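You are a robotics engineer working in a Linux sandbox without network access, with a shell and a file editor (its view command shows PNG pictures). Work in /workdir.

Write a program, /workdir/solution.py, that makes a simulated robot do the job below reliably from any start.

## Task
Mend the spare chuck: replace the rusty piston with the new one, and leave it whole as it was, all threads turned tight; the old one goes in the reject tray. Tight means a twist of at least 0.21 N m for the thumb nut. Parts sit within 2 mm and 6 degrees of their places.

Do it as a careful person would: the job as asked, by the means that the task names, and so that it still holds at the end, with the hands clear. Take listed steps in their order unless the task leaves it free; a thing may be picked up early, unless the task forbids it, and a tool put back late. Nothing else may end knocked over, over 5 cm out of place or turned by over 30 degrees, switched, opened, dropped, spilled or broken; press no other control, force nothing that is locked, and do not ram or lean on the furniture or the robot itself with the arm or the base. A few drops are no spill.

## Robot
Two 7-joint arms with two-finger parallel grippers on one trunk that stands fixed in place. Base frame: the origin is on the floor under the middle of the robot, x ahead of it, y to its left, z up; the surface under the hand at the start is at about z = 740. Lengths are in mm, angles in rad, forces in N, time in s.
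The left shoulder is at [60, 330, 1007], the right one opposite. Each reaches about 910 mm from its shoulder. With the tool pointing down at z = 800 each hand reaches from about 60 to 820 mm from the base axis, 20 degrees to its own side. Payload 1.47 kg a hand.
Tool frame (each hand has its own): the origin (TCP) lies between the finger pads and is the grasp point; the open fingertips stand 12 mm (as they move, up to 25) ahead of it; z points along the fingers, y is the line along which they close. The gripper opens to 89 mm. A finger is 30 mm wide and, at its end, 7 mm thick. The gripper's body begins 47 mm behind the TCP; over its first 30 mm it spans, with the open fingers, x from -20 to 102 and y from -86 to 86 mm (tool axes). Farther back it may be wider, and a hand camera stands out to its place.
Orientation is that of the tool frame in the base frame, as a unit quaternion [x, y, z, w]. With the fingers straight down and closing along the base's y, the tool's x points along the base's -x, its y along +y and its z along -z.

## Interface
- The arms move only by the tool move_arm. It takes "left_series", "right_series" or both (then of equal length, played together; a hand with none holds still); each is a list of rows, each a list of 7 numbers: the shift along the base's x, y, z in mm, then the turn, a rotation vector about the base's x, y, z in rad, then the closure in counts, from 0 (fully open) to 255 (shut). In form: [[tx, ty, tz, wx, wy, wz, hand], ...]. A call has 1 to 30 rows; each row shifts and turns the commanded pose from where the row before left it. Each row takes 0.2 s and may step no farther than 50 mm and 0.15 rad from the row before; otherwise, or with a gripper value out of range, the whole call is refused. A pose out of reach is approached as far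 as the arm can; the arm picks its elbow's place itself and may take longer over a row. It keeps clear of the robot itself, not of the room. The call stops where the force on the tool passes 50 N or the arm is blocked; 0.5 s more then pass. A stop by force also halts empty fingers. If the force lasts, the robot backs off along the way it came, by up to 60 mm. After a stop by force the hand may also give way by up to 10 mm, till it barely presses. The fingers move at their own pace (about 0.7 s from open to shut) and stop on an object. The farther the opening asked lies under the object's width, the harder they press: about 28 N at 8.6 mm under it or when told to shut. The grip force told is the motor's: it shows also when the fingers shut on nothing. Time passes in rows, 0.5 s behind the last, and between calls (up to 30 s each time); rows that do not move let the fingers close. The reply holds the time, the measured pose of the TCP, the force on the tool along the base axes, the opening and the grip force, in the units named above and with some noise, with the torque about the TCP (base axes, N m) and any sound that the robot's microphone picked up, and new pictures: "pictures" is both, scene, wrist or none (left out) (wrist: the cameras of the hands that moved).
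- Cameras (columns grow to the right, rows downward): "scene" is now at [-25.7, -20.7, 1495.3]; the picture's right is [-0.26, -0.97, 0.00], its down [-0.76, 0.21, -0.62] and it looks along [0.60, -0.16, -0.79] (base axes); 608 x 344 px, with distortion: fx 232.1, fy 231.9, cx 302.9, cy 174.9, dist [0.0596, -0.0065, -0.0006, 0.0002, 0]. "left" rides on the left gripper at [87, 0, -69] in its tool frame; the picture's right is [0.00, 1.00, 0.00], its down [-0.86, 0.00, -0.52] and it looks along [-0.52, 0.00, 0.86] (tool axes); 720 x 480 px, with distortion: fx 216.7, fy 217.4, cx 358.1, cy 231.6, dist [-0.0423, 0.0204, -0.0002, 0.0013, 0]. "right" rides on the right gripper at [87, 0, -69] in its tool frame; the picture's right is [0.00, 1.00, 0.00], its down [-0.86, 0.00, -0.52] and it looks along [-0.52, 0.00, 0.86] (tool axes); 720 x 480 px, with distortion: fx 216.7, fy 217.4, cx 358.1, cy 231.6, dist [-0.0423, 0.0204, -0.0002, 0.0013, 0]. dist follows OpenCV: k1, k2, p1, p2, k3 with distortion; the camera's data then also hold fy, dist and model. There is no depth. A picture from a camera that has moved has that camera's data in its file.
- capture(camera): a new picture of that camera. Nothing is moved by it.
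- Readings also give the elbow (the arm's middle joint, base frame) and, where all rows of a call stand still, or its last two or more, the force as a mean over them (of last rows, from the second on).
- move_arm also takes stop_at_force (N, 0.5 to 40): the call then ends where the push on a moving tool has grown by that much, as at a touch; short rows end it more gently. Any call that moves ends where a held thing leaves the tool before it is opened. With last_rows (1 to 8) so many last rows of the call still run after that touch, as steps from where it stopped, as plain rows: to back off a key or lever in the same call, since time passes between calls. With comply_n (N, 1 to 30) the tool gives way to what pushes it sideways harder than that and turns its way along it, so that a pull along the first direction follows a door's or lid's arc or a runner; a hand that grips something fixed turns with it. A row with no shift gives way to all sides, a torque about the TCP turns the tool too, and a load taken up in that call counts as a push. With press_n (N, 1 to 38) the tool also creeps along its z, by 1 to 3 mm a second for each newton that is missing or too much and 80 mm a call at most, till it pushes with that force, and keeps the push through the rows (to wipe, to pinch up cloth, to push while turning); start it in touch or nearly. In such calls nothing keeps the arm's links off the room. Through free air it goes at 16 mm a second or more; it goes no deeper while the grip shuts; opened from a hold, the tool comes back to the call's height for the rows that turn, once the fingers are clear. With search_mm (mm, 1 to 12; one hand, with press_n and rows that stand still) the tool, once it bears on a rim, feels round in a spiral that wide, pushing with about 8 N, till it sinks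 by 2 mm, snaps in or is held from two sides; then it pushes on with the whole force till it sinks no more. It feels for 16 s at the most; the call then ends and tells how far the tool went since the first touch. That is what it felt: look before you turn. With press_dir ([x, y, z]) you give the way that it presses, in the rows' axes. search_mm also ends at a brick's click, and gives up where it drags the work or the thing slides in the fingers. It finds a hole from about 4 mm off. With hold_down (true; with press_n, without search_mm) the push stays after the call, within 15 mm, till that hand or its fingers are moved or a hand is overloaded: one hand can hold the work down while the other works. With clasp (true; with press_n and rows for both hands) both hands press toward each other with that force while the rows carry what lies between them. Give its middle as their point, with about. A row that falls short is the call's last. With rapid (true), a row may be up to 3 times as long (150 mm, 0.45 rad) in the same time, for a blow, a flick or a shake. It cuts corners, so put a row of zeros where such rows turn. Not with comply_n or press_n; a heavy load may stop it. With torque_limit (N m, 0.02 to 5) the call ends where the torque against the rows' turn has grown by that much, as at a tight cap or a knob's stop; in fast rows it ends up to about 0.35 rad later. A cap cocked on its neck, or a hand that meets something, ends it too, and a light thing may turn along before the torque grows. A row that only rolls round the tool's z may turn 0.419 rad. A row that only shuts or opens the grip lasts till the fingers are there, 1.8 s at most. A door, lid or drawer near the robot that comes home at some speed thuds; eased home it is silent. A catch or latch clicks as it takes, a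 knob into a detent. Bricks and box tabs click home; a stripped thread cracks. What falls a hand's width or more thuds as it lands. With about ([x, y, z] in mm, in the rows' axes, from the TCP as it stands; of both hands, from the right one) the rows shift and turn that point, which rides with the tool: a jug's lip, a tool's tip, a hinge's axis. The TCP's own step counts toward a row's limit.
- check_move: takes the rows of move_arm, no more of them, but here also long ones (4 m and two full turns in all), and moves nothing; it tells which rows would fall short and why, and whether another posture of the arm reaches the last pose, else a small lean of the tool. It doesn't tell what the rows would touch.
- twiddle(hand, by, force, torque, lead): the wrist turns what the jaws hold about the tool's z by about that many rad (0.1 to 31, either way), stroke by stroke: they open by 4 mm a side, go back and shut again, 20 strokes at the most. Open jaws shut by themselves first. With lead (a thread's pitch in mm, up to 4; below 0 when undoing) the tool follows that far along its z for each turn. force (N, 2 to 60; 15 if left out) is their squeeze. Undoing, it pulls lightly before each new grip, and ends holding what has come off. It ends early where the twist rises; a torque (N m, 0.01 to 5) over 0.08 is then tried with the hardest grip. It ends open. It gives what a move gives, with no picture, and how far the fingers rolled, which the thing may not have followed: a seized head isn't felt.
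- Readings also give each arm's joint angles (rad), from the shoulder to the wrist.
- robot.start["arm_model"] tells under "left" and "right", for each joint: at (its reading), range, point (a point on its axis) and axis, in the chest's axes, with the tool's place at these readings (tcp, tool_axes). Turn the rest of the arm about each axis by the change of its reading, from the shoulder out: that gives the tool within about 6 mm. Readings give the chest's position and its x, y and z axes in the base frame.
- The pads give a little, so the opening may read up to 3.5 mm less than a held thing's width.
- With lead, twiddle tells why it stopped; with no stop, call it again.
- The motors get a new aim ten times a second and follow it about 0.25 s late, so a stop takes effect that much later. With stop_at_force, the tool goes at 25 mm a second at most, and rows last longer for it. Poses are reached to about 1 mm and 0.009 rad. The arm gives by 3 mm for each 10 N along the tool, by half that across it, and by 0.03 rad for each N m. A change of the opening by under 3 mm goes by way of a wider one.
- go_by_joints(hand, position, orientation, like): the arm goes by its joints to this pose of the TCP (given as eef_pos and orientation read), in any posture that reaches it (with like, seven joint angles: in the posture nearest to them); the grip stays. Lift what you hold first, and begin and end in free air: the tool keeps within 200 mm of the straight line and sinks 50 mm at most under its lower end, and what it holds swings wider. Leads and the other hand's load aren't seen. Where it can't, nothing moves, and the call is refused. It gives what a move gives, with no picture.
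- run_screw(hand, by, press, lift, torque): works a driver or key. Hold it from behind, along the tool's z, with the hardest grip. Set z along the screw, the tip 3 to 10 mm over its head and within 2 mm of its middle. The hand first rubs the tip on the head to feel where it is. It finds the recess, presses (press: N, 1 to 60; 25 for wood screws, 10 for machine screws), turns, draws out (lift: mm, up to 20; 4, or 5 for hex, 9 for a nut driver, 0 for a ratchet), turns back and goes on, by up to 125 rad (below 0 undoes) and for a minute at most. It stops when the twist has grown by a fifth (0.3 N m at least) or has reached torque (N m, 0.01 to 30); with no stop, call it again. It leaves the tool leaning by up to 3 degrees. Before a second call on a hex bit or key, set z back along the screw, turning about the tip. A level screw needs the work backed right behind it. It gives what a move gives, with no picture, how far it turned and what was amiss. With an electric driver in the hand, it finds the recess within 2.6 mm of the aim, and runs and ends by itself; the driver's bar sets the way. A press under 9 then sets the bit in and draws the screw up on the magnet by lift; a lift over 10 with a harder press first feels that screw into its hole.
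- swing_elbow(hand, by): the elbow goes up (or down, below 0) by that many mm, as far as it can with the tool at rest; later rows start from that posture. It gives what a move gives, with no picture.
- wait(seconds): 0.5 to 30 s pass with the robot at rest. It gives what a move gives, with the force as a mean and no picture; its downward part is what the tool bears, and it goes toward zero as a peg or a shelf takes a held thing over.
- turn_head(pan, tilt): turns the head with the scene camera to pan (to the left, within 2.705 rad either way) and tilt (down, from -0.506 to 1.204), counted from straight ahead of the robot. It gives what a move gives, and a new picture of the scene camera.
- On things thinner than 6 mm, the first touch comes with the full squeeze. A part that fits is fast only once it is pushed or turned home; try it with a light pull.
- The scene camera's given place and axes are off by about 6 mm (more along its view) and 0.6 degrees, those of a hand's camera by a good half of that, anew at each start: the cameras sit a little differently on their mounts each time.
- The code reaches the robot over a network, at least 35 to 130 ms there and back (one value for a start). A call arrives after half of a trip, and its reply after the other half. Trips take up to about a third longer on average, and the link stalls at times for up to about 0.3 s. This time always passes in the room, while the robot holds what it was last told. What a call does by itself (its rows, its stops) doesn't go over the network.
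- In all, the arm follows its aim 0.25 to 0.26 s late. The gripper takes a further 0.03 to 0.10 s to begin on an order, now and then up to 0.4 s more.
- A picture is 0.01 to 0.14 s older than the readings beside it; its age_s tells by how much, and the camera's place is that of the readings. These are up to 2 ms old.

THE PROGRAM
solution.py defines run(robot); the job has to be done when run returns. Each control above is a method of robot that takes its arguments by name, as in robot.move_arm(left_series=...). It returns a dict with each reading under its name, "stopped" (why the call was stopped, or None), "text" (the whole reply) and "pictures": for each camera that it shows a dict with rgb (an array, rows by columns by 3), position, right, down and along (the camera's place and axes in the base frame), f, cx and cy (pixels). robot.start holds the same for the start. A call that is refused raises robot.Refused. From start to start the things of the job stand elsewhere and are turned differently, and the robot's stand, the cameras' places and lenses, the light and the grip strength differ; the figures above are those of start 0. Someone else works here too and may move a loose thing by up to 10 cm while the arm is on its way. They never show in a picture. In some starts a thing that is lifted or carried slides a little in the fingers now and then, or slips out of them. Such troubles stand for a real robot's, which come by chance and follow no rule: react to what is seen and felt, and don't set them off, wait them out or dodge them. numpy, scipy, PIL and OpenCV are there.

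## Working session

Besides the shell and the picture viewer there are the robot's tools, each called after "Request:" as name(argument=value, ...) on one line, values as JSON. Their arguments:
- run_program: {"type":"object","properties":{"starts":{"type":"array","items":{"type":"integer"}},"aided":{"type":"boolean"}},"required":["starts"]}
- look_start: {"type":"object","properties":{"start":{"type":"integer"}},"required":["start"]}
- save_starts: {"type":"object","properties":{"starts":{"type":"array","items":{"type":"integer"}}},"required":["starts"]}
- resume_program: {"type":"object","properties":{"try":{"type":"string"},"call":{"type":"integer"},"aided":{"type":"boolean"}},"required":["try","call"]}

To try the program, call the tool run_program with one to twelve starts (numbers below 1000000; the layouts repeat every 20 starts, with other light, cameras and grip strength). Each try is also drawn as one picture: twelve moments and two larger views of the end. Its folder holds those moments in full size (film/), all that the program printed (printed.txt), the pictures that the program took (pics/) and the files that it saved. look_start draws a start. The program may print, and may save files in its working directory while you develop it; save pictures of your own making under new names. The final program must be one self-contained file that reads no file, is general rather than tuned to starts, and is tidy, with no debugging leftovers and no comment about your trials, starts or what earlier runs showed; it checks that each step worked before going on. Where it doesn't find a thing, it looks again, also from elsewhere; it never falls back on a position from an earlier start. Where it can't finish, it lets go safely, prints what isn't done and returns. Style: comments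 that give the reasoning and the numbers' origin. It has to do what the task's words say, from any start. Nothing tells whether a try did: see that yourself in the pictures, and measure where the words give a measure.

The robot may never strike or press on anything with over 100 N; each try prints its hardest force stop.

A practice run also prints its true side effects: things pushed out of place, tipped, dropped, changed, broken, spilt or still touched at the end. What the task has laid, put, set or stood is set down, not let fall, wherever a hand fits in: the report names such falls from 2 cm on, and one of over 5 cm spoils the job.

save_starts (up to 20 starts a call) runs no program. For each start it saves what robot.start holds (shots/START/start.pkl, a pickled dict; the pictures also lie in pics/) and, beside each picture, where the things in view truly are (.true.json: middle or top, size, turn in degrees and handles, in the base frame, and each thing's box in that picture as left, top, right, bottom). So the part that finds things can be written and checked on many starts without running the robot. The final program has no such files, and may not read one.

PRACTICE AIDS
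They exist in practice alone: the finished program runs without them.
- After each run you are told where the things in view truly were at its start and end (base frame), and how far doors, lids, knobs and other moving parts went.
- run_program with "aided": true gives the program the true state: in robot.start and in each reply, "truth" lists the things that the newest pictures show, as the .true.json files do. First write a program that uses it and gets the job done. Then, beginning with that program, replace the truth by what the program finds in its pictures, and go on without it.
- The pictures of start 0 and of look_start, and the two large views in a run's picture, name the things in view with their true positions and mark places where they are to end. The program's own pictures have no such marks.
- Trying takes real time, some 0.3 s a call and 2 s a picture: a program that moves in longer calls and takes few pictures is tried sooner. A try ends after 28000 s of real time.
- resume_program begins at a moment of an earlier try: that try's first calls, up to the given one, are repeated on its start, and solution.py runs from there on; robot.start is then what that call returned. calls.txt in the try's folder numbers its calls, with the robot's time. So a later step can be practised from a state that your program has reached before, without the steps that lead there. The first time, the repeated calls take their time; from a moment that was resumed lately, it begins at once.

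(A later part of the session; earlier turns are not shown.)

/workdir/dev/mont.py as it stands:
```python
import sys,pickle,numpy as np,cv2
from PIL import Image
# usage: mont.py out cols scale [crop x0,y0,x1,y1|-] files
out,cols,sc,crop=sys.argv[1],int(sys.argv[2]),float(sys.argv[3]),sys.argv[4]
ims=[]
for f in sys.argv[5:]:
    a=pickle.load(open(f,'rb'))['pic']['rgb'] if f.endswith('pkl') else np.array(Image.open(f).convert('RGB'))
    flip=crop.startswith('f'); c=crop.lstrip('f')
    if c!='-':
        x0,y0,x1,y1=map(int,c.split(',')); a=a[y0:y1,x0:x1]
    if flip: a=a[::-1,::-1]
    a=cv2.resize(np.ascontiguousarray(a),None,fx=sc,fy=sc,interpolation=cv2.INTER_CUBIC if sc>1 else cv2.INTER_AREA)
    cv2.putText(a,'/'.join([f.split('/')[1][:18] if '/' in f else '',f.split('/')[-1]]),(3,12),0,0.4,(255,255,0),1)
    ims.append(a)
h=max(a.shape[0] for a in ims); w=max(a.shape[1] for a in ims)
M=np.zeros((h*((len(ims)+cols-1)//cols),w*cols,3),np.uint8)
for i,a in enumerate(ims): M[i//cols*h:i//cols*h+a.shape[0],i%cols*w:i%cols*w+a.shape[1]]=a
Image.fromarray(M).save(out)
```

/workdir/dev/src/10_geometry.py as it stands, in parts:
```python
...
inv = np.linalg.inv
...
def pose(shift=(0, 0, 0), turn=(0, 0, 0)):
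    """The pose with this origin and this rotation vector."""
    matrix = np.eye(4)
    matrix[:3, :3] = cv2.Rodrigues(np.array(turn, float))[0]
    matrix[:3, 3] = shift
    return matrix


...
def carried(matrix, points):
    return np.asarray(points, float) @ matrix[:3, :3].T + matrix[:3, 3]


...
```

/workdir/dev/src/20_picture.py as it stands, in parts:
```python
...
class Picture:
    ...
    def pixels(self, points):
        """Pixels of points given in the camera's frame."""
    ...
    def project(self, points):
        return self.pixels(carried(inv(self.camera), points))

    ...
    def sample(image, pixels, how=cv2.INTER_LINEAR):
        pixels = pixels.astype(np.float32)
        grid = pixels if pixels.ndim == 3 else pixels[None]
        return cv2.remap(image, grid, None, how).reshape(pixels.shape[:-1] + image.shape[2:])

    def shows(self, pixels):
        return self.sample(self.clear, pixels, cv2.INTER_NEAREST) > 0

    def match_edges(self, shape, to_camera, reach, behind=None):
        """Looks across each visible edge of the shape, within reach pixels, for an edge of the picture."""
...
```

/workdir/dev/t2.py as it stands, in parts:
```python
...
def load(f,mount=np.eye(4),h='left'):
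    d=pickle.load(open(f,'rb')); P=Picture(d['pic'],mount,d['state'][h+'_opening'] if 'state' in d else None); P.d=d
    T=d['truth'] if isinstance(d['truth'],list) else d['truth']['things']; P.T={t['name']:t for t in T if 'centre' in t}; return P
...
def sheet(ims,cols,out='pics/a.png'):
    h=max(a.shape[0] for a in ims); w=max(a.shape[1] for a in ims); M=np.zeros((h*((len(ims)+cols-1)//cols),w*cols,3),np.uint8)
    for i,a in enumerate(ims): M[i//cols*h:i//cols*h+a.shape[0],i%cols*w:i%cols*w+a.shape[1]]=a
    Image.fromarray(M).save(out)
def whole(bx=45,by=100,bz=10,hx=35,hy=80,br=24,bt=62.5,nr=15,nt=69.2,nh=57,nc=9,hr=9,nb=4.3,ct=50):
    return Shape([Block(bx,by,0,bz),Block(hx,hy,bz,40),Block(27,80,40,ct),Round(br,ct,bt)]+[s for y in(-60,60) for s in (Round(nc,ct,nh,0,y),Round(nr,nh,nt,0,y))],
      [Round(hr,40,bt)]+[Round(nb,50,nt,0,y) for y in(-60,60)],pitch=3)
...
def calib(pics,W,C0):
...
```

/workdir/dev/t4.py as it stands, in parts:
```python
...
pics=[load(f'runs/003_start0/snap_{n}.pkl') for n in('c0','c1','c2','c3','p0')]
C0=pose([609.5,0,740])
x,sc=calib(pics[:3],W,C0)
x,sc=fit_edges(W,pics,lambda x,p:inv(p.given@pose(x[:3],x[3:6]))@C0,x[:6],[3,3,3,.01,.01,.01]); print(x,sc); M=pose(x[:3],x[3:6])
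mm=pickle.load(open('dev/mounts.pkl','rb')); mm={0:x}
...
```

View /workdir/pics/a.png

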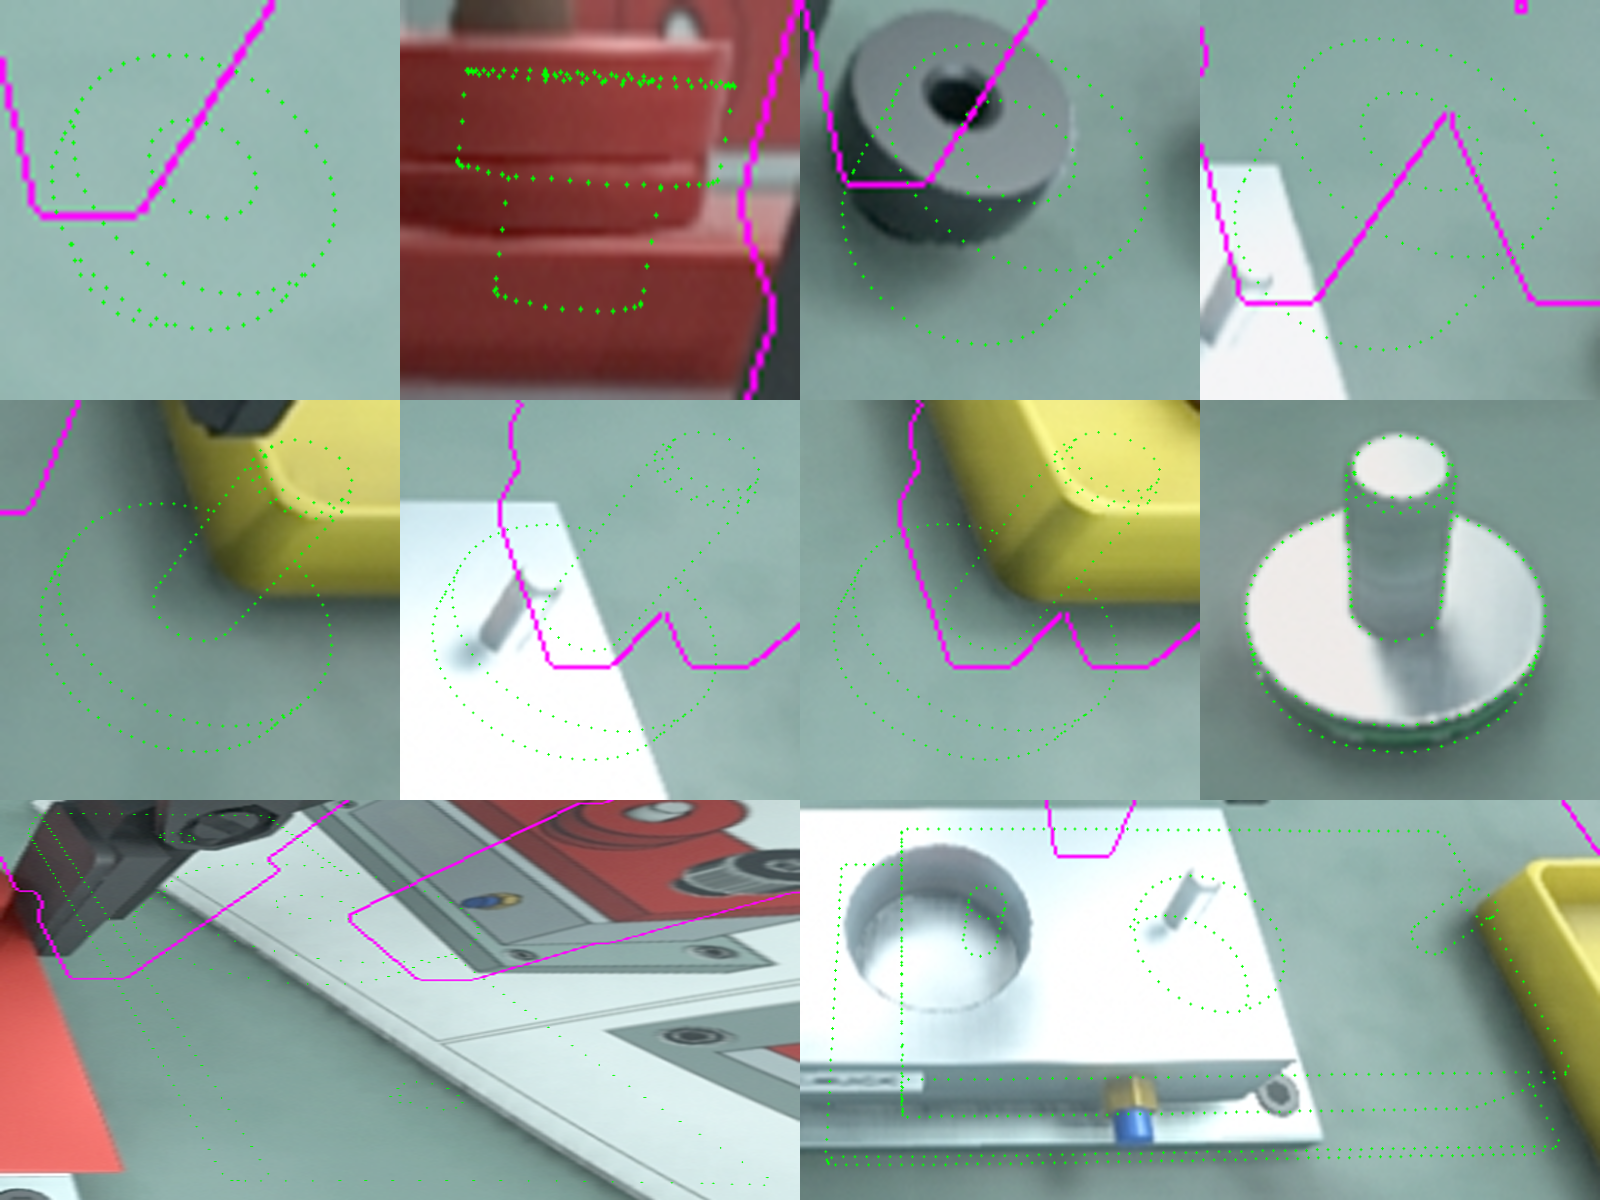

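```bash
cd /workdir; python3 - <<'E'
s=open('dev/t4.py').read()
s=s.replace("x,sc=calib(pics[:3],W,C0)\n","x=np.array([3,0,4,0,0,0.])\n").replace("x[:6],[3,3,3,.01,.01,.01]);","x[:6],[3,3,3,.01,.01,.01],reaches=(12,9,9,7,7,5,3,2,1.5));")
open('dev/t4.py','w').write(s)
E
python3 dev/t4.py
cat > dev/t5.py <<'E'
exec(open('dev/t2.py').read().split("if __name__")[0])
W=whole(bz=9.5,br=23.6,bt=62.8,nr=14.5,nt=69.3,nh=58.5,nc=8.4,nb=3.8,ct=49.8)
mm=pickle.load(open('dev/mounts.pkl','rb'))
tc=lambda x,p: inv(p.given@pose(x[:3],x[3:6]))@pose(x[6:9],(0,0,0))
for s in (1,2,3,4,5,6,7,8,9,11,13,14):
    pp=[load(f'runs/009_start{s}/snap_{n}.pkl',pose(mm[s][:3],mm[s][3:6])) for n in ['cal0','cal1','cal2','cal3','cal4','over','pv00','pv10','end']]
    base=[(p.focal.copy(),p.centre.copy(),p.dist.copy()) for p in pp]
    x=np.r_[mm[s][:9],np.zeros(5)]; out=[]
    for free in (1e3,1e-3):
      for it in range(3):
        ms=[p.match_edges(W,tc(x,p),2) for p in pp]
        def res(x):
            r=[]
            for p,m,b in zip(pp,ms,base):
                p.focal=b[0]+x[9]+[0,x[13]]; p.centre=b[1]+x[10:12]; p.dist=b[2]+[x[12]/100,0,0,0,0]
                if m: r.append(np.sqrt(m.sure*m.length)*((p.pixels(carried(tc(x,p),m.points))-m.found)*m.across).sum(1))
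            return np.r_[np.concatenate(r),(x[8]-740)*100,x[9:]*free]
        r=least_squares(res,x,loss='soft_l1',f_scale=.4,x_scale=[1,1,1,.005,.005,.005]+[1]*8); x=r.x; res(x)
      out+=[round(r.cost/len(r.fun),4)]
    print(s,out,'df,dcx,dcy,dk1*100,dfy',x[9:],'mount',x[:3],np.degrees(x[3:6]))
E
python3 dev/t5.py
```

```text
[ 3.67  1.22  8.4   0.01  0.   -0.  ] 0.5554357073486208
nut {'r': 14.2, 't': 18.3, 'h': 8.0, 'c': 8.4, 'b': 4.4} [(0.78, -0.0, -0.6), (0.81, -0.1, 0.6), (0.7, 0.0, -0.5), (0.74, -0.9, 0.4), (0.76, -0.7, -2.0)]
spring {'r': 16.7, 't': 22.6, 'b': 7.0} [(0.82, -0.8, 0.1), (0.82, -1.0, 0.2), (0.8, -0.3, 0.7)]
piston {'r': 22.0, 'h': 12.1, 's': 6.6, 't': 47.7, 'c': 5.6, 'b': 1.6} [(0.78, 0.1, -0.5), (0.48, -0.7, 0.5), (0.65, -0.4, 0.5), (0.74, 0.5, -0.2), (0.79, -1.4, 0.3), (0.74, 0.2, -0.1), (0.66, 1.1, -1.3), (0.69, -1.8, -0.3), (0.72, -1.1, 1.2), (0.75, -0.4, -0.9)]
cover {'br': 23.5, 'bt': 22.0, 'hr': 6.6, 'sr': 4.5, 'ct': 9.5} [(0.73, -0.9, -0.8), (0.8, -0.4, -1.8), (0.7, -0.3, -0.1)]
body {'b': 22.9, 'sr': 3.9, 'st': 56.5, 'bz': 8.8} [(0.7, -0.2, -0.0), (0.6, 0.0, 0.1), (0.63, -0.4, -1.6), (0.64, 0.2, -0.2)]
1 [np.float64(0.1283), np.float64(0.1276)] df,dcx,dcy,dk1*100,dfy [-0.74 -0.59 -0.01  0.33  0.57] mount [1.28 2.52 2.79] [ 0.48 -0.21 -0.42]
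2 [np.float64(0.1221), np.float64(0.1171)] df,dcx,dcy,dk1*100,dfy [ 0.28 -0.91  0.01  0.16  0.84] mount [ 1.51 -1.93 -2.75] [ 0.19 -0.08 -0.37]
3 [np.float64(0.1397), np.float64(0.138)] df,dcx,dcy,dk1*100,dfy [ 0.74 -0.94  0.09  0.23  0.28] mount [-3.15  2.39  4.05] [ 0.03 -0.01  0.22]
4 [np.float64(0.129), np.float64(0.1205)] df,dcx,dcy,dk1*100,dfy [ 1.6  -0.64  0.26  0.35  0.78] mount [ 2.06 -2.63 -6.9 ] [ 0.37 -0.2   0.11]
5 [np.float64(0.1626), np.float64(0.1613)] df,dcx,dcy,dk1*100,dfy [-0.74 -2.29  0.16  0.37 -0.33] mount [-0.84 -0.21  3.12] [-0.06 -0.25 -0.43]Traceback (most recent call last):
  File "/workdir/dev/t5.py", line 6, in <module>
    pp=[load(f'runs/009_start{s}/snap_{n}.pkl',pose(mm[s][:3],mm[s][3:6])) for n in ['cal0','cal1','cal2','cal3','cal4','over','pv00','pv10','end']]
        ~~~~^^^^^^^^^^^^^^^^^^^^^^^^^^^^^^^^^^^^^^^^^^^^^^^^^^^^^^^^^^^^^^
  File "<string>", line 6, in load
FileNotFoundError: [Errno 2] No such file or directory: 'runs/009_start6/snap_end.pkl'
```

View /workdir/pics/a.png

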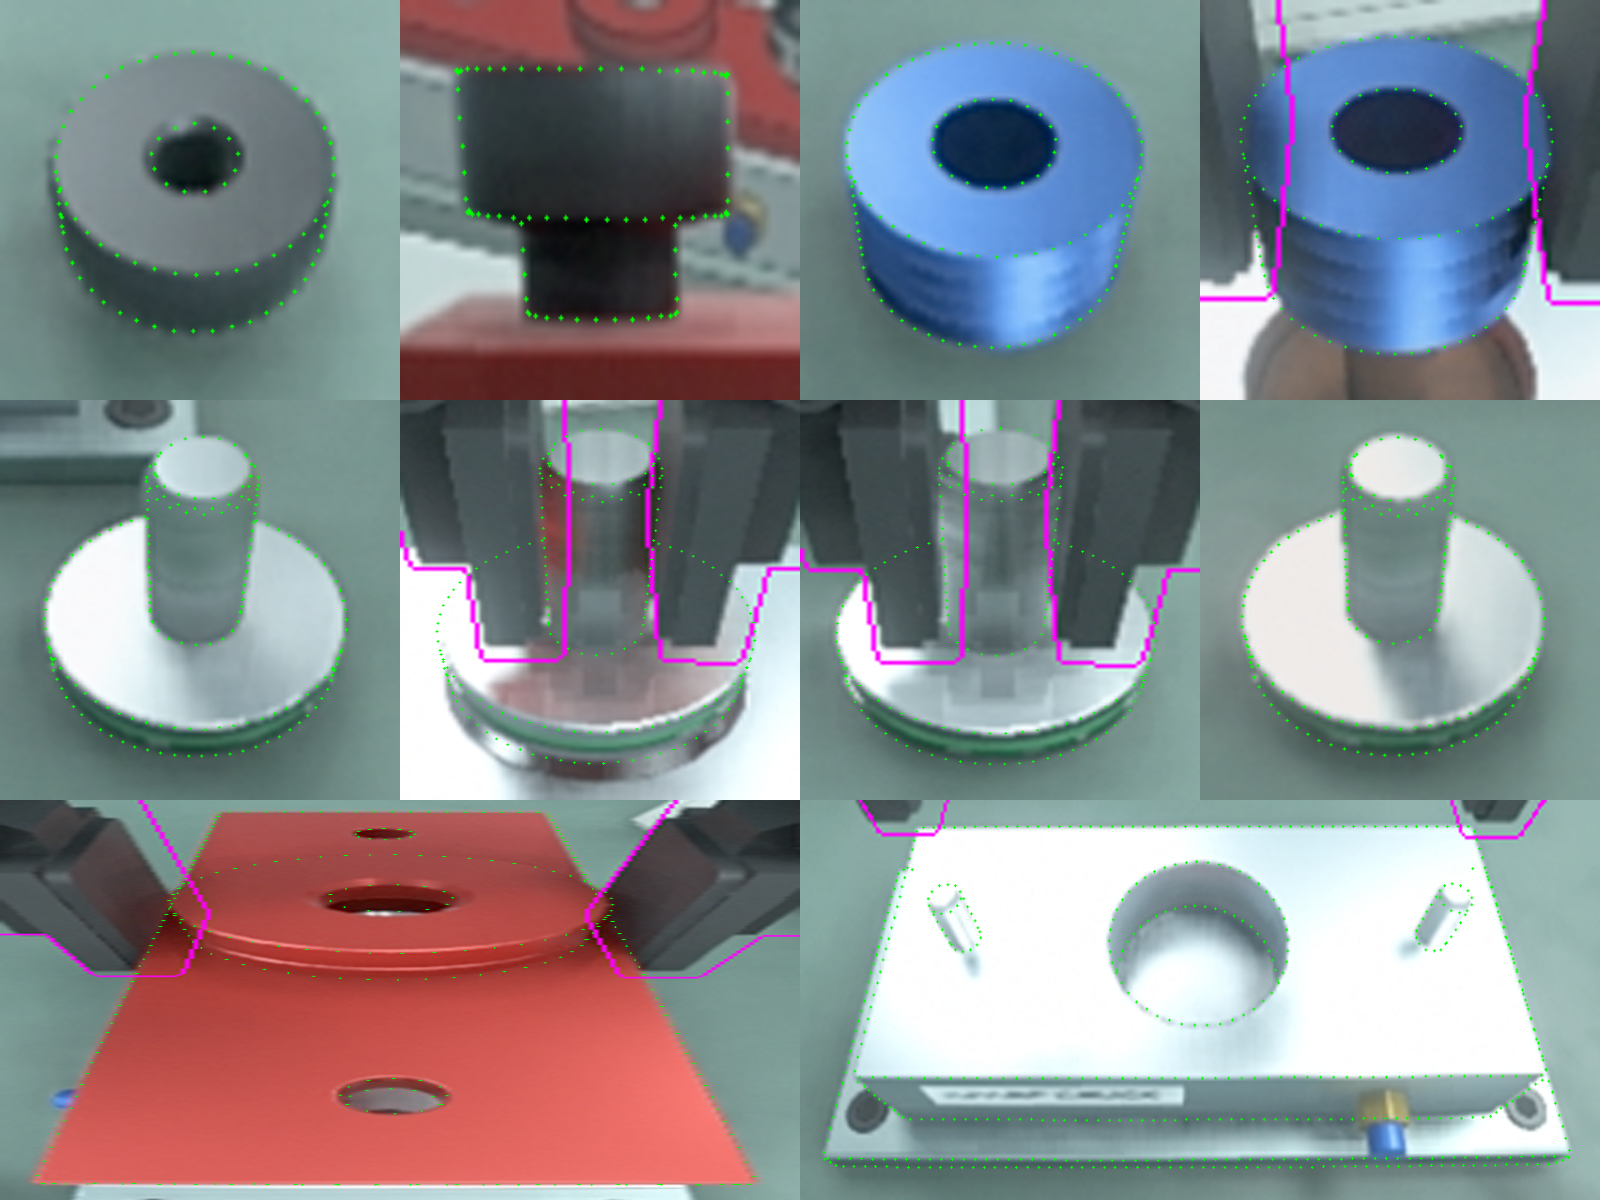

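```bash
cd /workdir
cat > dev/t6.py <<'E'
exec(open('dev/t2.py').read().split("if __name__")[0])
mm=pickle.load(open('dev/mounts.pkl','rb'))
G=np.stack(np.meshgrid(np.arange(280,700,10.),np.arange(-350,400,10.),[740.]),-1).reshape(-1,3)
def feat(P):
    px=P.project(G); ref=np.median(P.sample(P.log,px)[P.shows(px)],0); d=P.log-ref
    return np.dstack([d.mean(2),d[...,0]-d[...,1],d[...,2]-d[...,1]]),ref
st={}
def add(n,P,F,X):
    px=P.project(X); st.setdefault(n,[]).append(P.sample(F,px)[P.shows(px)])
def disc(c,r0,r1,z):
    a=np.random.rand(200)*6.28; r=np.random.uniform(r0,r1,200); return np.c_[c[0]+r*np.cos(a),c[1]+r*np.sin(a),np.full(200,z)]
ims=[]
for s in (1,2,3,4,5,7,8,9,11,13,14):
    M=pose(mm[s][:3],mm[s][3:6])
    for n in ['cal0','cal1','cal2','cal3','cal4','over','pv00']:
        P=load(f'runs/009_start{s}/snap_{n}.pkl',M); F,ref=feat(P); T=P.T
        if 'chuck cover' in T and n!='pv00':
            c=T['chuck cover']['centre']; add('cover',P,F,disc(c,12,22,803)); add('rust',P,F,disc(c,0,4,807)); add('nut',P,F,disc([c[0],c[1]+60],0,12,803)); add('nut',P,F,disc([c[0],c[1]-60],0,12,803))
        if 'reject tray' in T: add('tray',P,F,disc(T['reject tray']['centre'],0,45,755))
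        if 'new piston' in T: add('piston',P,F,disc(T['new piston']['centre'],0,19,752))
        add('table',P,F,G[(G[:,0]<340)|((G[:,1]<-260)&(G[:,0]<460))])
        if n=='over' and len(ims)<6: ims.append(np.hstack([P.rgb[::2,::2],np.clip(128+F*[150,400,400],0,255).astype(np.uint8)[::2,::2]]))
P=load('runs/007_start0/snap_s2.pkl',pose(mm[0][:3],mm[0][3:6])); add('spring',P,feat(P)[0],disc([470,120],0,14,752))
P=load('runs/007_start0/snap_s1.pkl',pose(mm[0][:3],mm[0][3:6])); add('rust2',P,feat(P)[0],disc([605,0],0,12,772))
for k,v in st.items():
    v=np.vstack(v); print(k,*[np.percentile(v[:,i],[1,10,50,90,99]) for i in range(3)])
sheet(ims,2)
E
python3 dev/t6.py
```

```text
cover [-0.4  -0.35 -0.04  0.15  0.23] [0.75 0.94 1.08 1.22 1.26] [-0.02 -0.01  0.02  0.05  0.08]
rust [-0.28 -0.22 -0.17 -0.12 -0.1 ] [0.39 0.43 0.48 0.53 0.64] [-0.17 -0.15 -0.12 -0.08 -0.05]
nut [-1.5  -1.   -0.4  -0.02  0.09] [0.05 0.08 0.11 0.15 0.3 ] [0.07 0.08 0.1  0.13 0.16]
tray [0.09 0.25 0.35 0.43 0.49] [0.2  0.23 0.26 0.28 0.3 ] [-0.83 -0.75 -0.61 -0.51 -0.36]
piston [-0.26 -0.15  0.03  0.59  0.76] [-0.04  0.02  0.06  0.22  0.28] [0.02 0.04 0.09 0.12 0.16]
table [-0.53 -0.05  0.04  0.13  0.2 ] [-0.08 -0.05 -0.02 -0.    0.02] [-0.01 -0.    0.02  0.05  0.09]
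spring [-1.23 -1.19 -0.06  0.27  0.32] [-0.28 -0.23 -0.19 -0.14 -0.1 ] [0.38 0.43 0.5  0.55 0.58]
rust2 [-0.78 -0.69 -0.51 -0.41 -0.33] [0.26 0.28 0.34 0.38 0.4 ] [-0.04 -0.02 -0.    0.04  0.05]
```

View /workdir/pics/a.png

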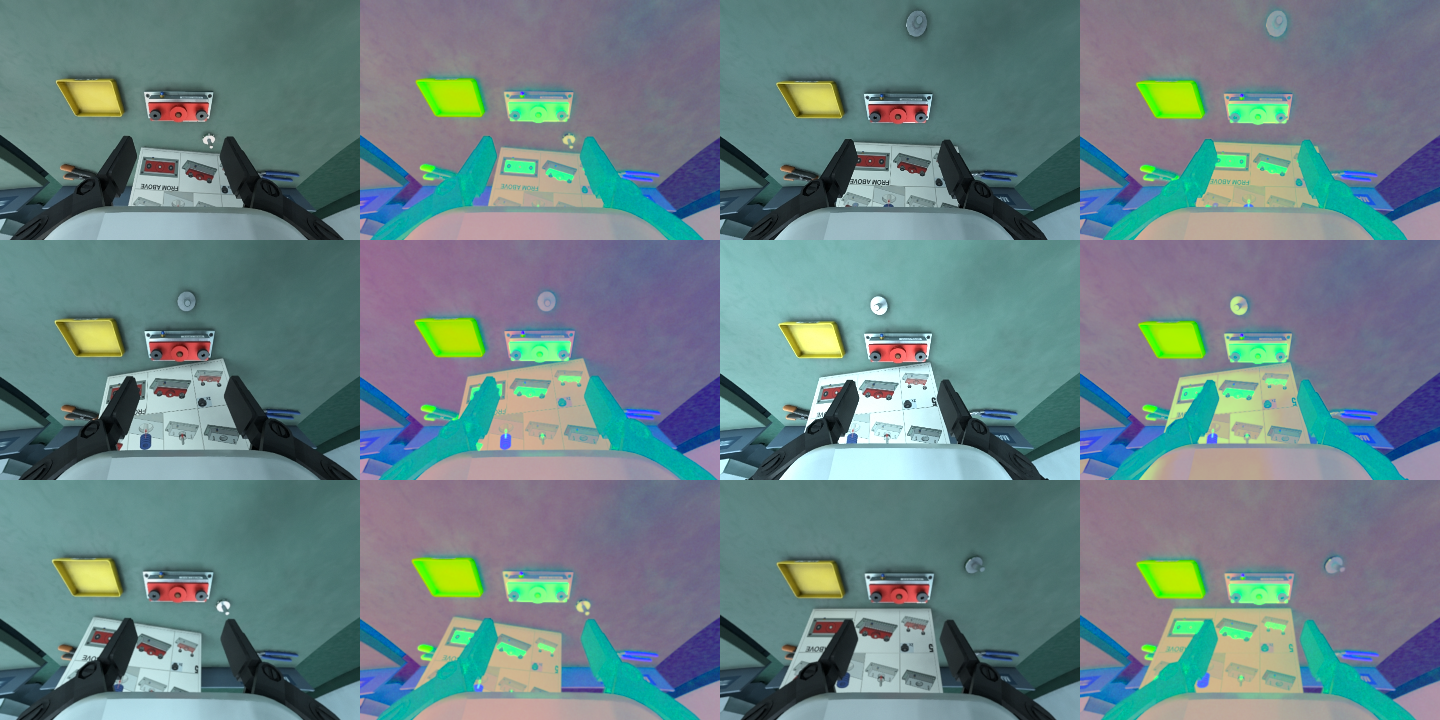

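```bash
cd /workdir && ls && ls dev dev/src runs && cat dev/src/10_geometry.py
```

```text
dev
pics
runs
shots
solution.py
start0
tab.py
dev:
lib0.py
lib1.py
mont.py
mounts.pkl
src
t1.py
t2.py
t3.py
t4.py
t5.py
t6.py
v0.py

dev/src:
10_geometry.py
20_picture.py

runs:
002_start1
003_start0
004_start0
005_start0
006_start0
007_start0
008_start0
009_start1
009_start11
009_start13
009_start14
009_start2
009_start3
009_start4
009_start5
009_start6
009_start7
009_start8
009_start9
import itertools
from collections import namedtuple

import cv2
import numpy as np
from scipy.optimize import least_squares
from scipy.spatial.transform import Rotation

# ---------------------------------------------------------------------------
# Poses (4 x 4 matrices, mm)
# ---------------------------------------------------------------------------

UP = np.array([0.0, 0.0, 1.0])
inv = np.linalg.inv
norm = np.linalg.norm


def pose(shift=(0, 0, 0), turn=(0, 0, 0)):
    """The pose with this origin and this rotation vector."""
    matrix = np.eye(4)
    matrix[:3, :3] = cv2.Rodrigues(np.array(turn, float))[0]
    matrix[:3, 3] = shift
    return matrix


def spin(angle):
    return pose(turn=(0, 0, angle))


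def raised(matrix, height):
    return pose((0, 0, height)) @ matrix


def carried(matrix, points):
    return np.asarray(points, float) @ matrix[:3, :3].T + matrix[:3, 3]


def turn_between(a, b):
    """The rotation vector, in base axes, that turns pose a into pose b."""
    return Rotation.from_matrix(b[:3, :3] @ a[:3, :3].T).as_rotvec()


def tilt_of(matrix):
    return np.arccos(np.clip(matrix[2, 2], -1, 1))


def wrapped(angle):
    return (angle + np.pi) % (2 * np.pi) - np.pi


# ---------------------------------------------------------------------------
# Shapes: one description serves for seeing a thing and for keeping off it
# ---------------------------------------------------------------------------

class Round(namedtuple("Round", "r z0 z1 x y", defaults=(0, 0))):
    """An upright cylinder."""

    def beside(self, points):
        return np.hypot(points[..., 0] - self.x, points[..., 1] - self.y) - self.r

    def outline(self, pitch):
        a = np.linspace(0, 2 * np.pi, max(12, int(2 * np.pi * self.r / pitch)), endpoint=False)
        return (np.c_[self.x + self.r * np.cos(a), self.y + self.r * np.sin(a)],
                np.c_[-np.sin(a), np.cos(a)])

    def uprights(self, eye):
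        """Where the lines of sight graze the side."""
        dx, dy = eye[0] - self.x, eye[1] - self.y
        if np.hypot(dx, dy) <= self.r:
            return []
        a = np.arctan2(dy, dx) + np.arccos(self.r / np.hypot(dx, dy)) * np.array([-1, 1])
        return np.c_[self.x + self.r * np.cos(a), self.y + self.r * np.sin(a)]


class Block(namedtuple("Block", "hx hy z0 z1 x y", defaults=(0, 0))):
    """An upright box, given by its half widths."""

    def beside(self, points):
        dx = abs(points[..., 0] - self.x) - self.hx
        dy = abs(points[..., 1] - self.y) - self.hy
        return np.hypot(np.maximum(dx, 0), np.maximum(dy, 0)) + np.minimum(np.maximum(dx, dy), 0)

    def outline(self, pitch):
        corners = self.uprights(None)
        points, ways = [], []
        for a, b in zip(corners, np.roll(corners, -1, 0)):
            n = max(2, int(norm(b - a) / pitch))
            points.append(a + np.outer((np.arange(n) + 0.5) / n, b - a))
            ways.append(np.tile((b - a) / norm(b - a), (n, 1)))
        return np.vstack(points), np.vstack(ways)

    def uprights(self, eye):
        return np.array([(1, 1), (-1, 1), (-1, -1), (1, -1)]) * (self.hx, self.hy) + (self.x, self.y)


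class Shape:
    """Solids less holes; the origin is the middle of the underside."""

    def __init__(self, solids, holes=(), pitch=2.0):
        self.solids, self.holes, self.pitch = list(solids), list(holes), pitch
        self.height = max(s.z1 for s in self.solids)
        points, ways = [], []
        for piece in self.solids + self.holes:
            xy, way = piece.outline(pitch)
            for z in (piece.z0, piece.z1):
                points.append(np.c_[xy, np.full(len(xy), z)])
                ways.append(np.c_[way, np.zeros(len(xy))])
        self.rims, self.rim_ways = np.vstack(points), np.vstack(ways)
        self.radius = norm(self.rims[:, :2], axis=1).max()

    def distance(self, points):
        """Signed distance of points (in the shape's frame) from its surface."""
        def to(piece):
            side = piece.beside(points)
            over = np.maximum(piece.z0 - points[..., 2], points[..., 2] - piece.z1)
            return np.hypot(np.maximum(side, 0), np.maximum(over, 0)) + np.minimum(np.maximum(side, over), 0)
        distance = np.min([to(s) for s in self.solids], axis=0)
        for hole in self.holes:
            distance = np.maximum(distance, -to(hole._replace(z0=hole.z0 - 0.5, z1=hole.z1 + 0.5)))
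        return distance

    def edges(self, eye):
        """Points on the edges that can be seen from the eye, and the edges' directions there."""
        points, ways = [self.rims], [self.rim_ways]
        for solid in self.solids:
            z = np.arange(solid.z0 + self.pitch / 2, solid.z1, self.pitch)
            for xy in solid.uprights(eye):
                points.append(np.c_[np.tile(xy, (len(z), 1)), z])
                ways.append(np.tile(UP, (len(z), 1)))
        points, ways = np.vstack(points), np.vstack(ways)
        seen = ~self.hides(points, eye)
        return points[seen], ways[seen]

    def hides(self, points, eye):
        sight = (eye - points) / norm(eye - points, axis=1)[:, None]
        steps = np.geomspace(0.6, 90, 22)[:, None, None]
        return (self.distance(points + steps * sight) < -0.12).any(axis=0)
```

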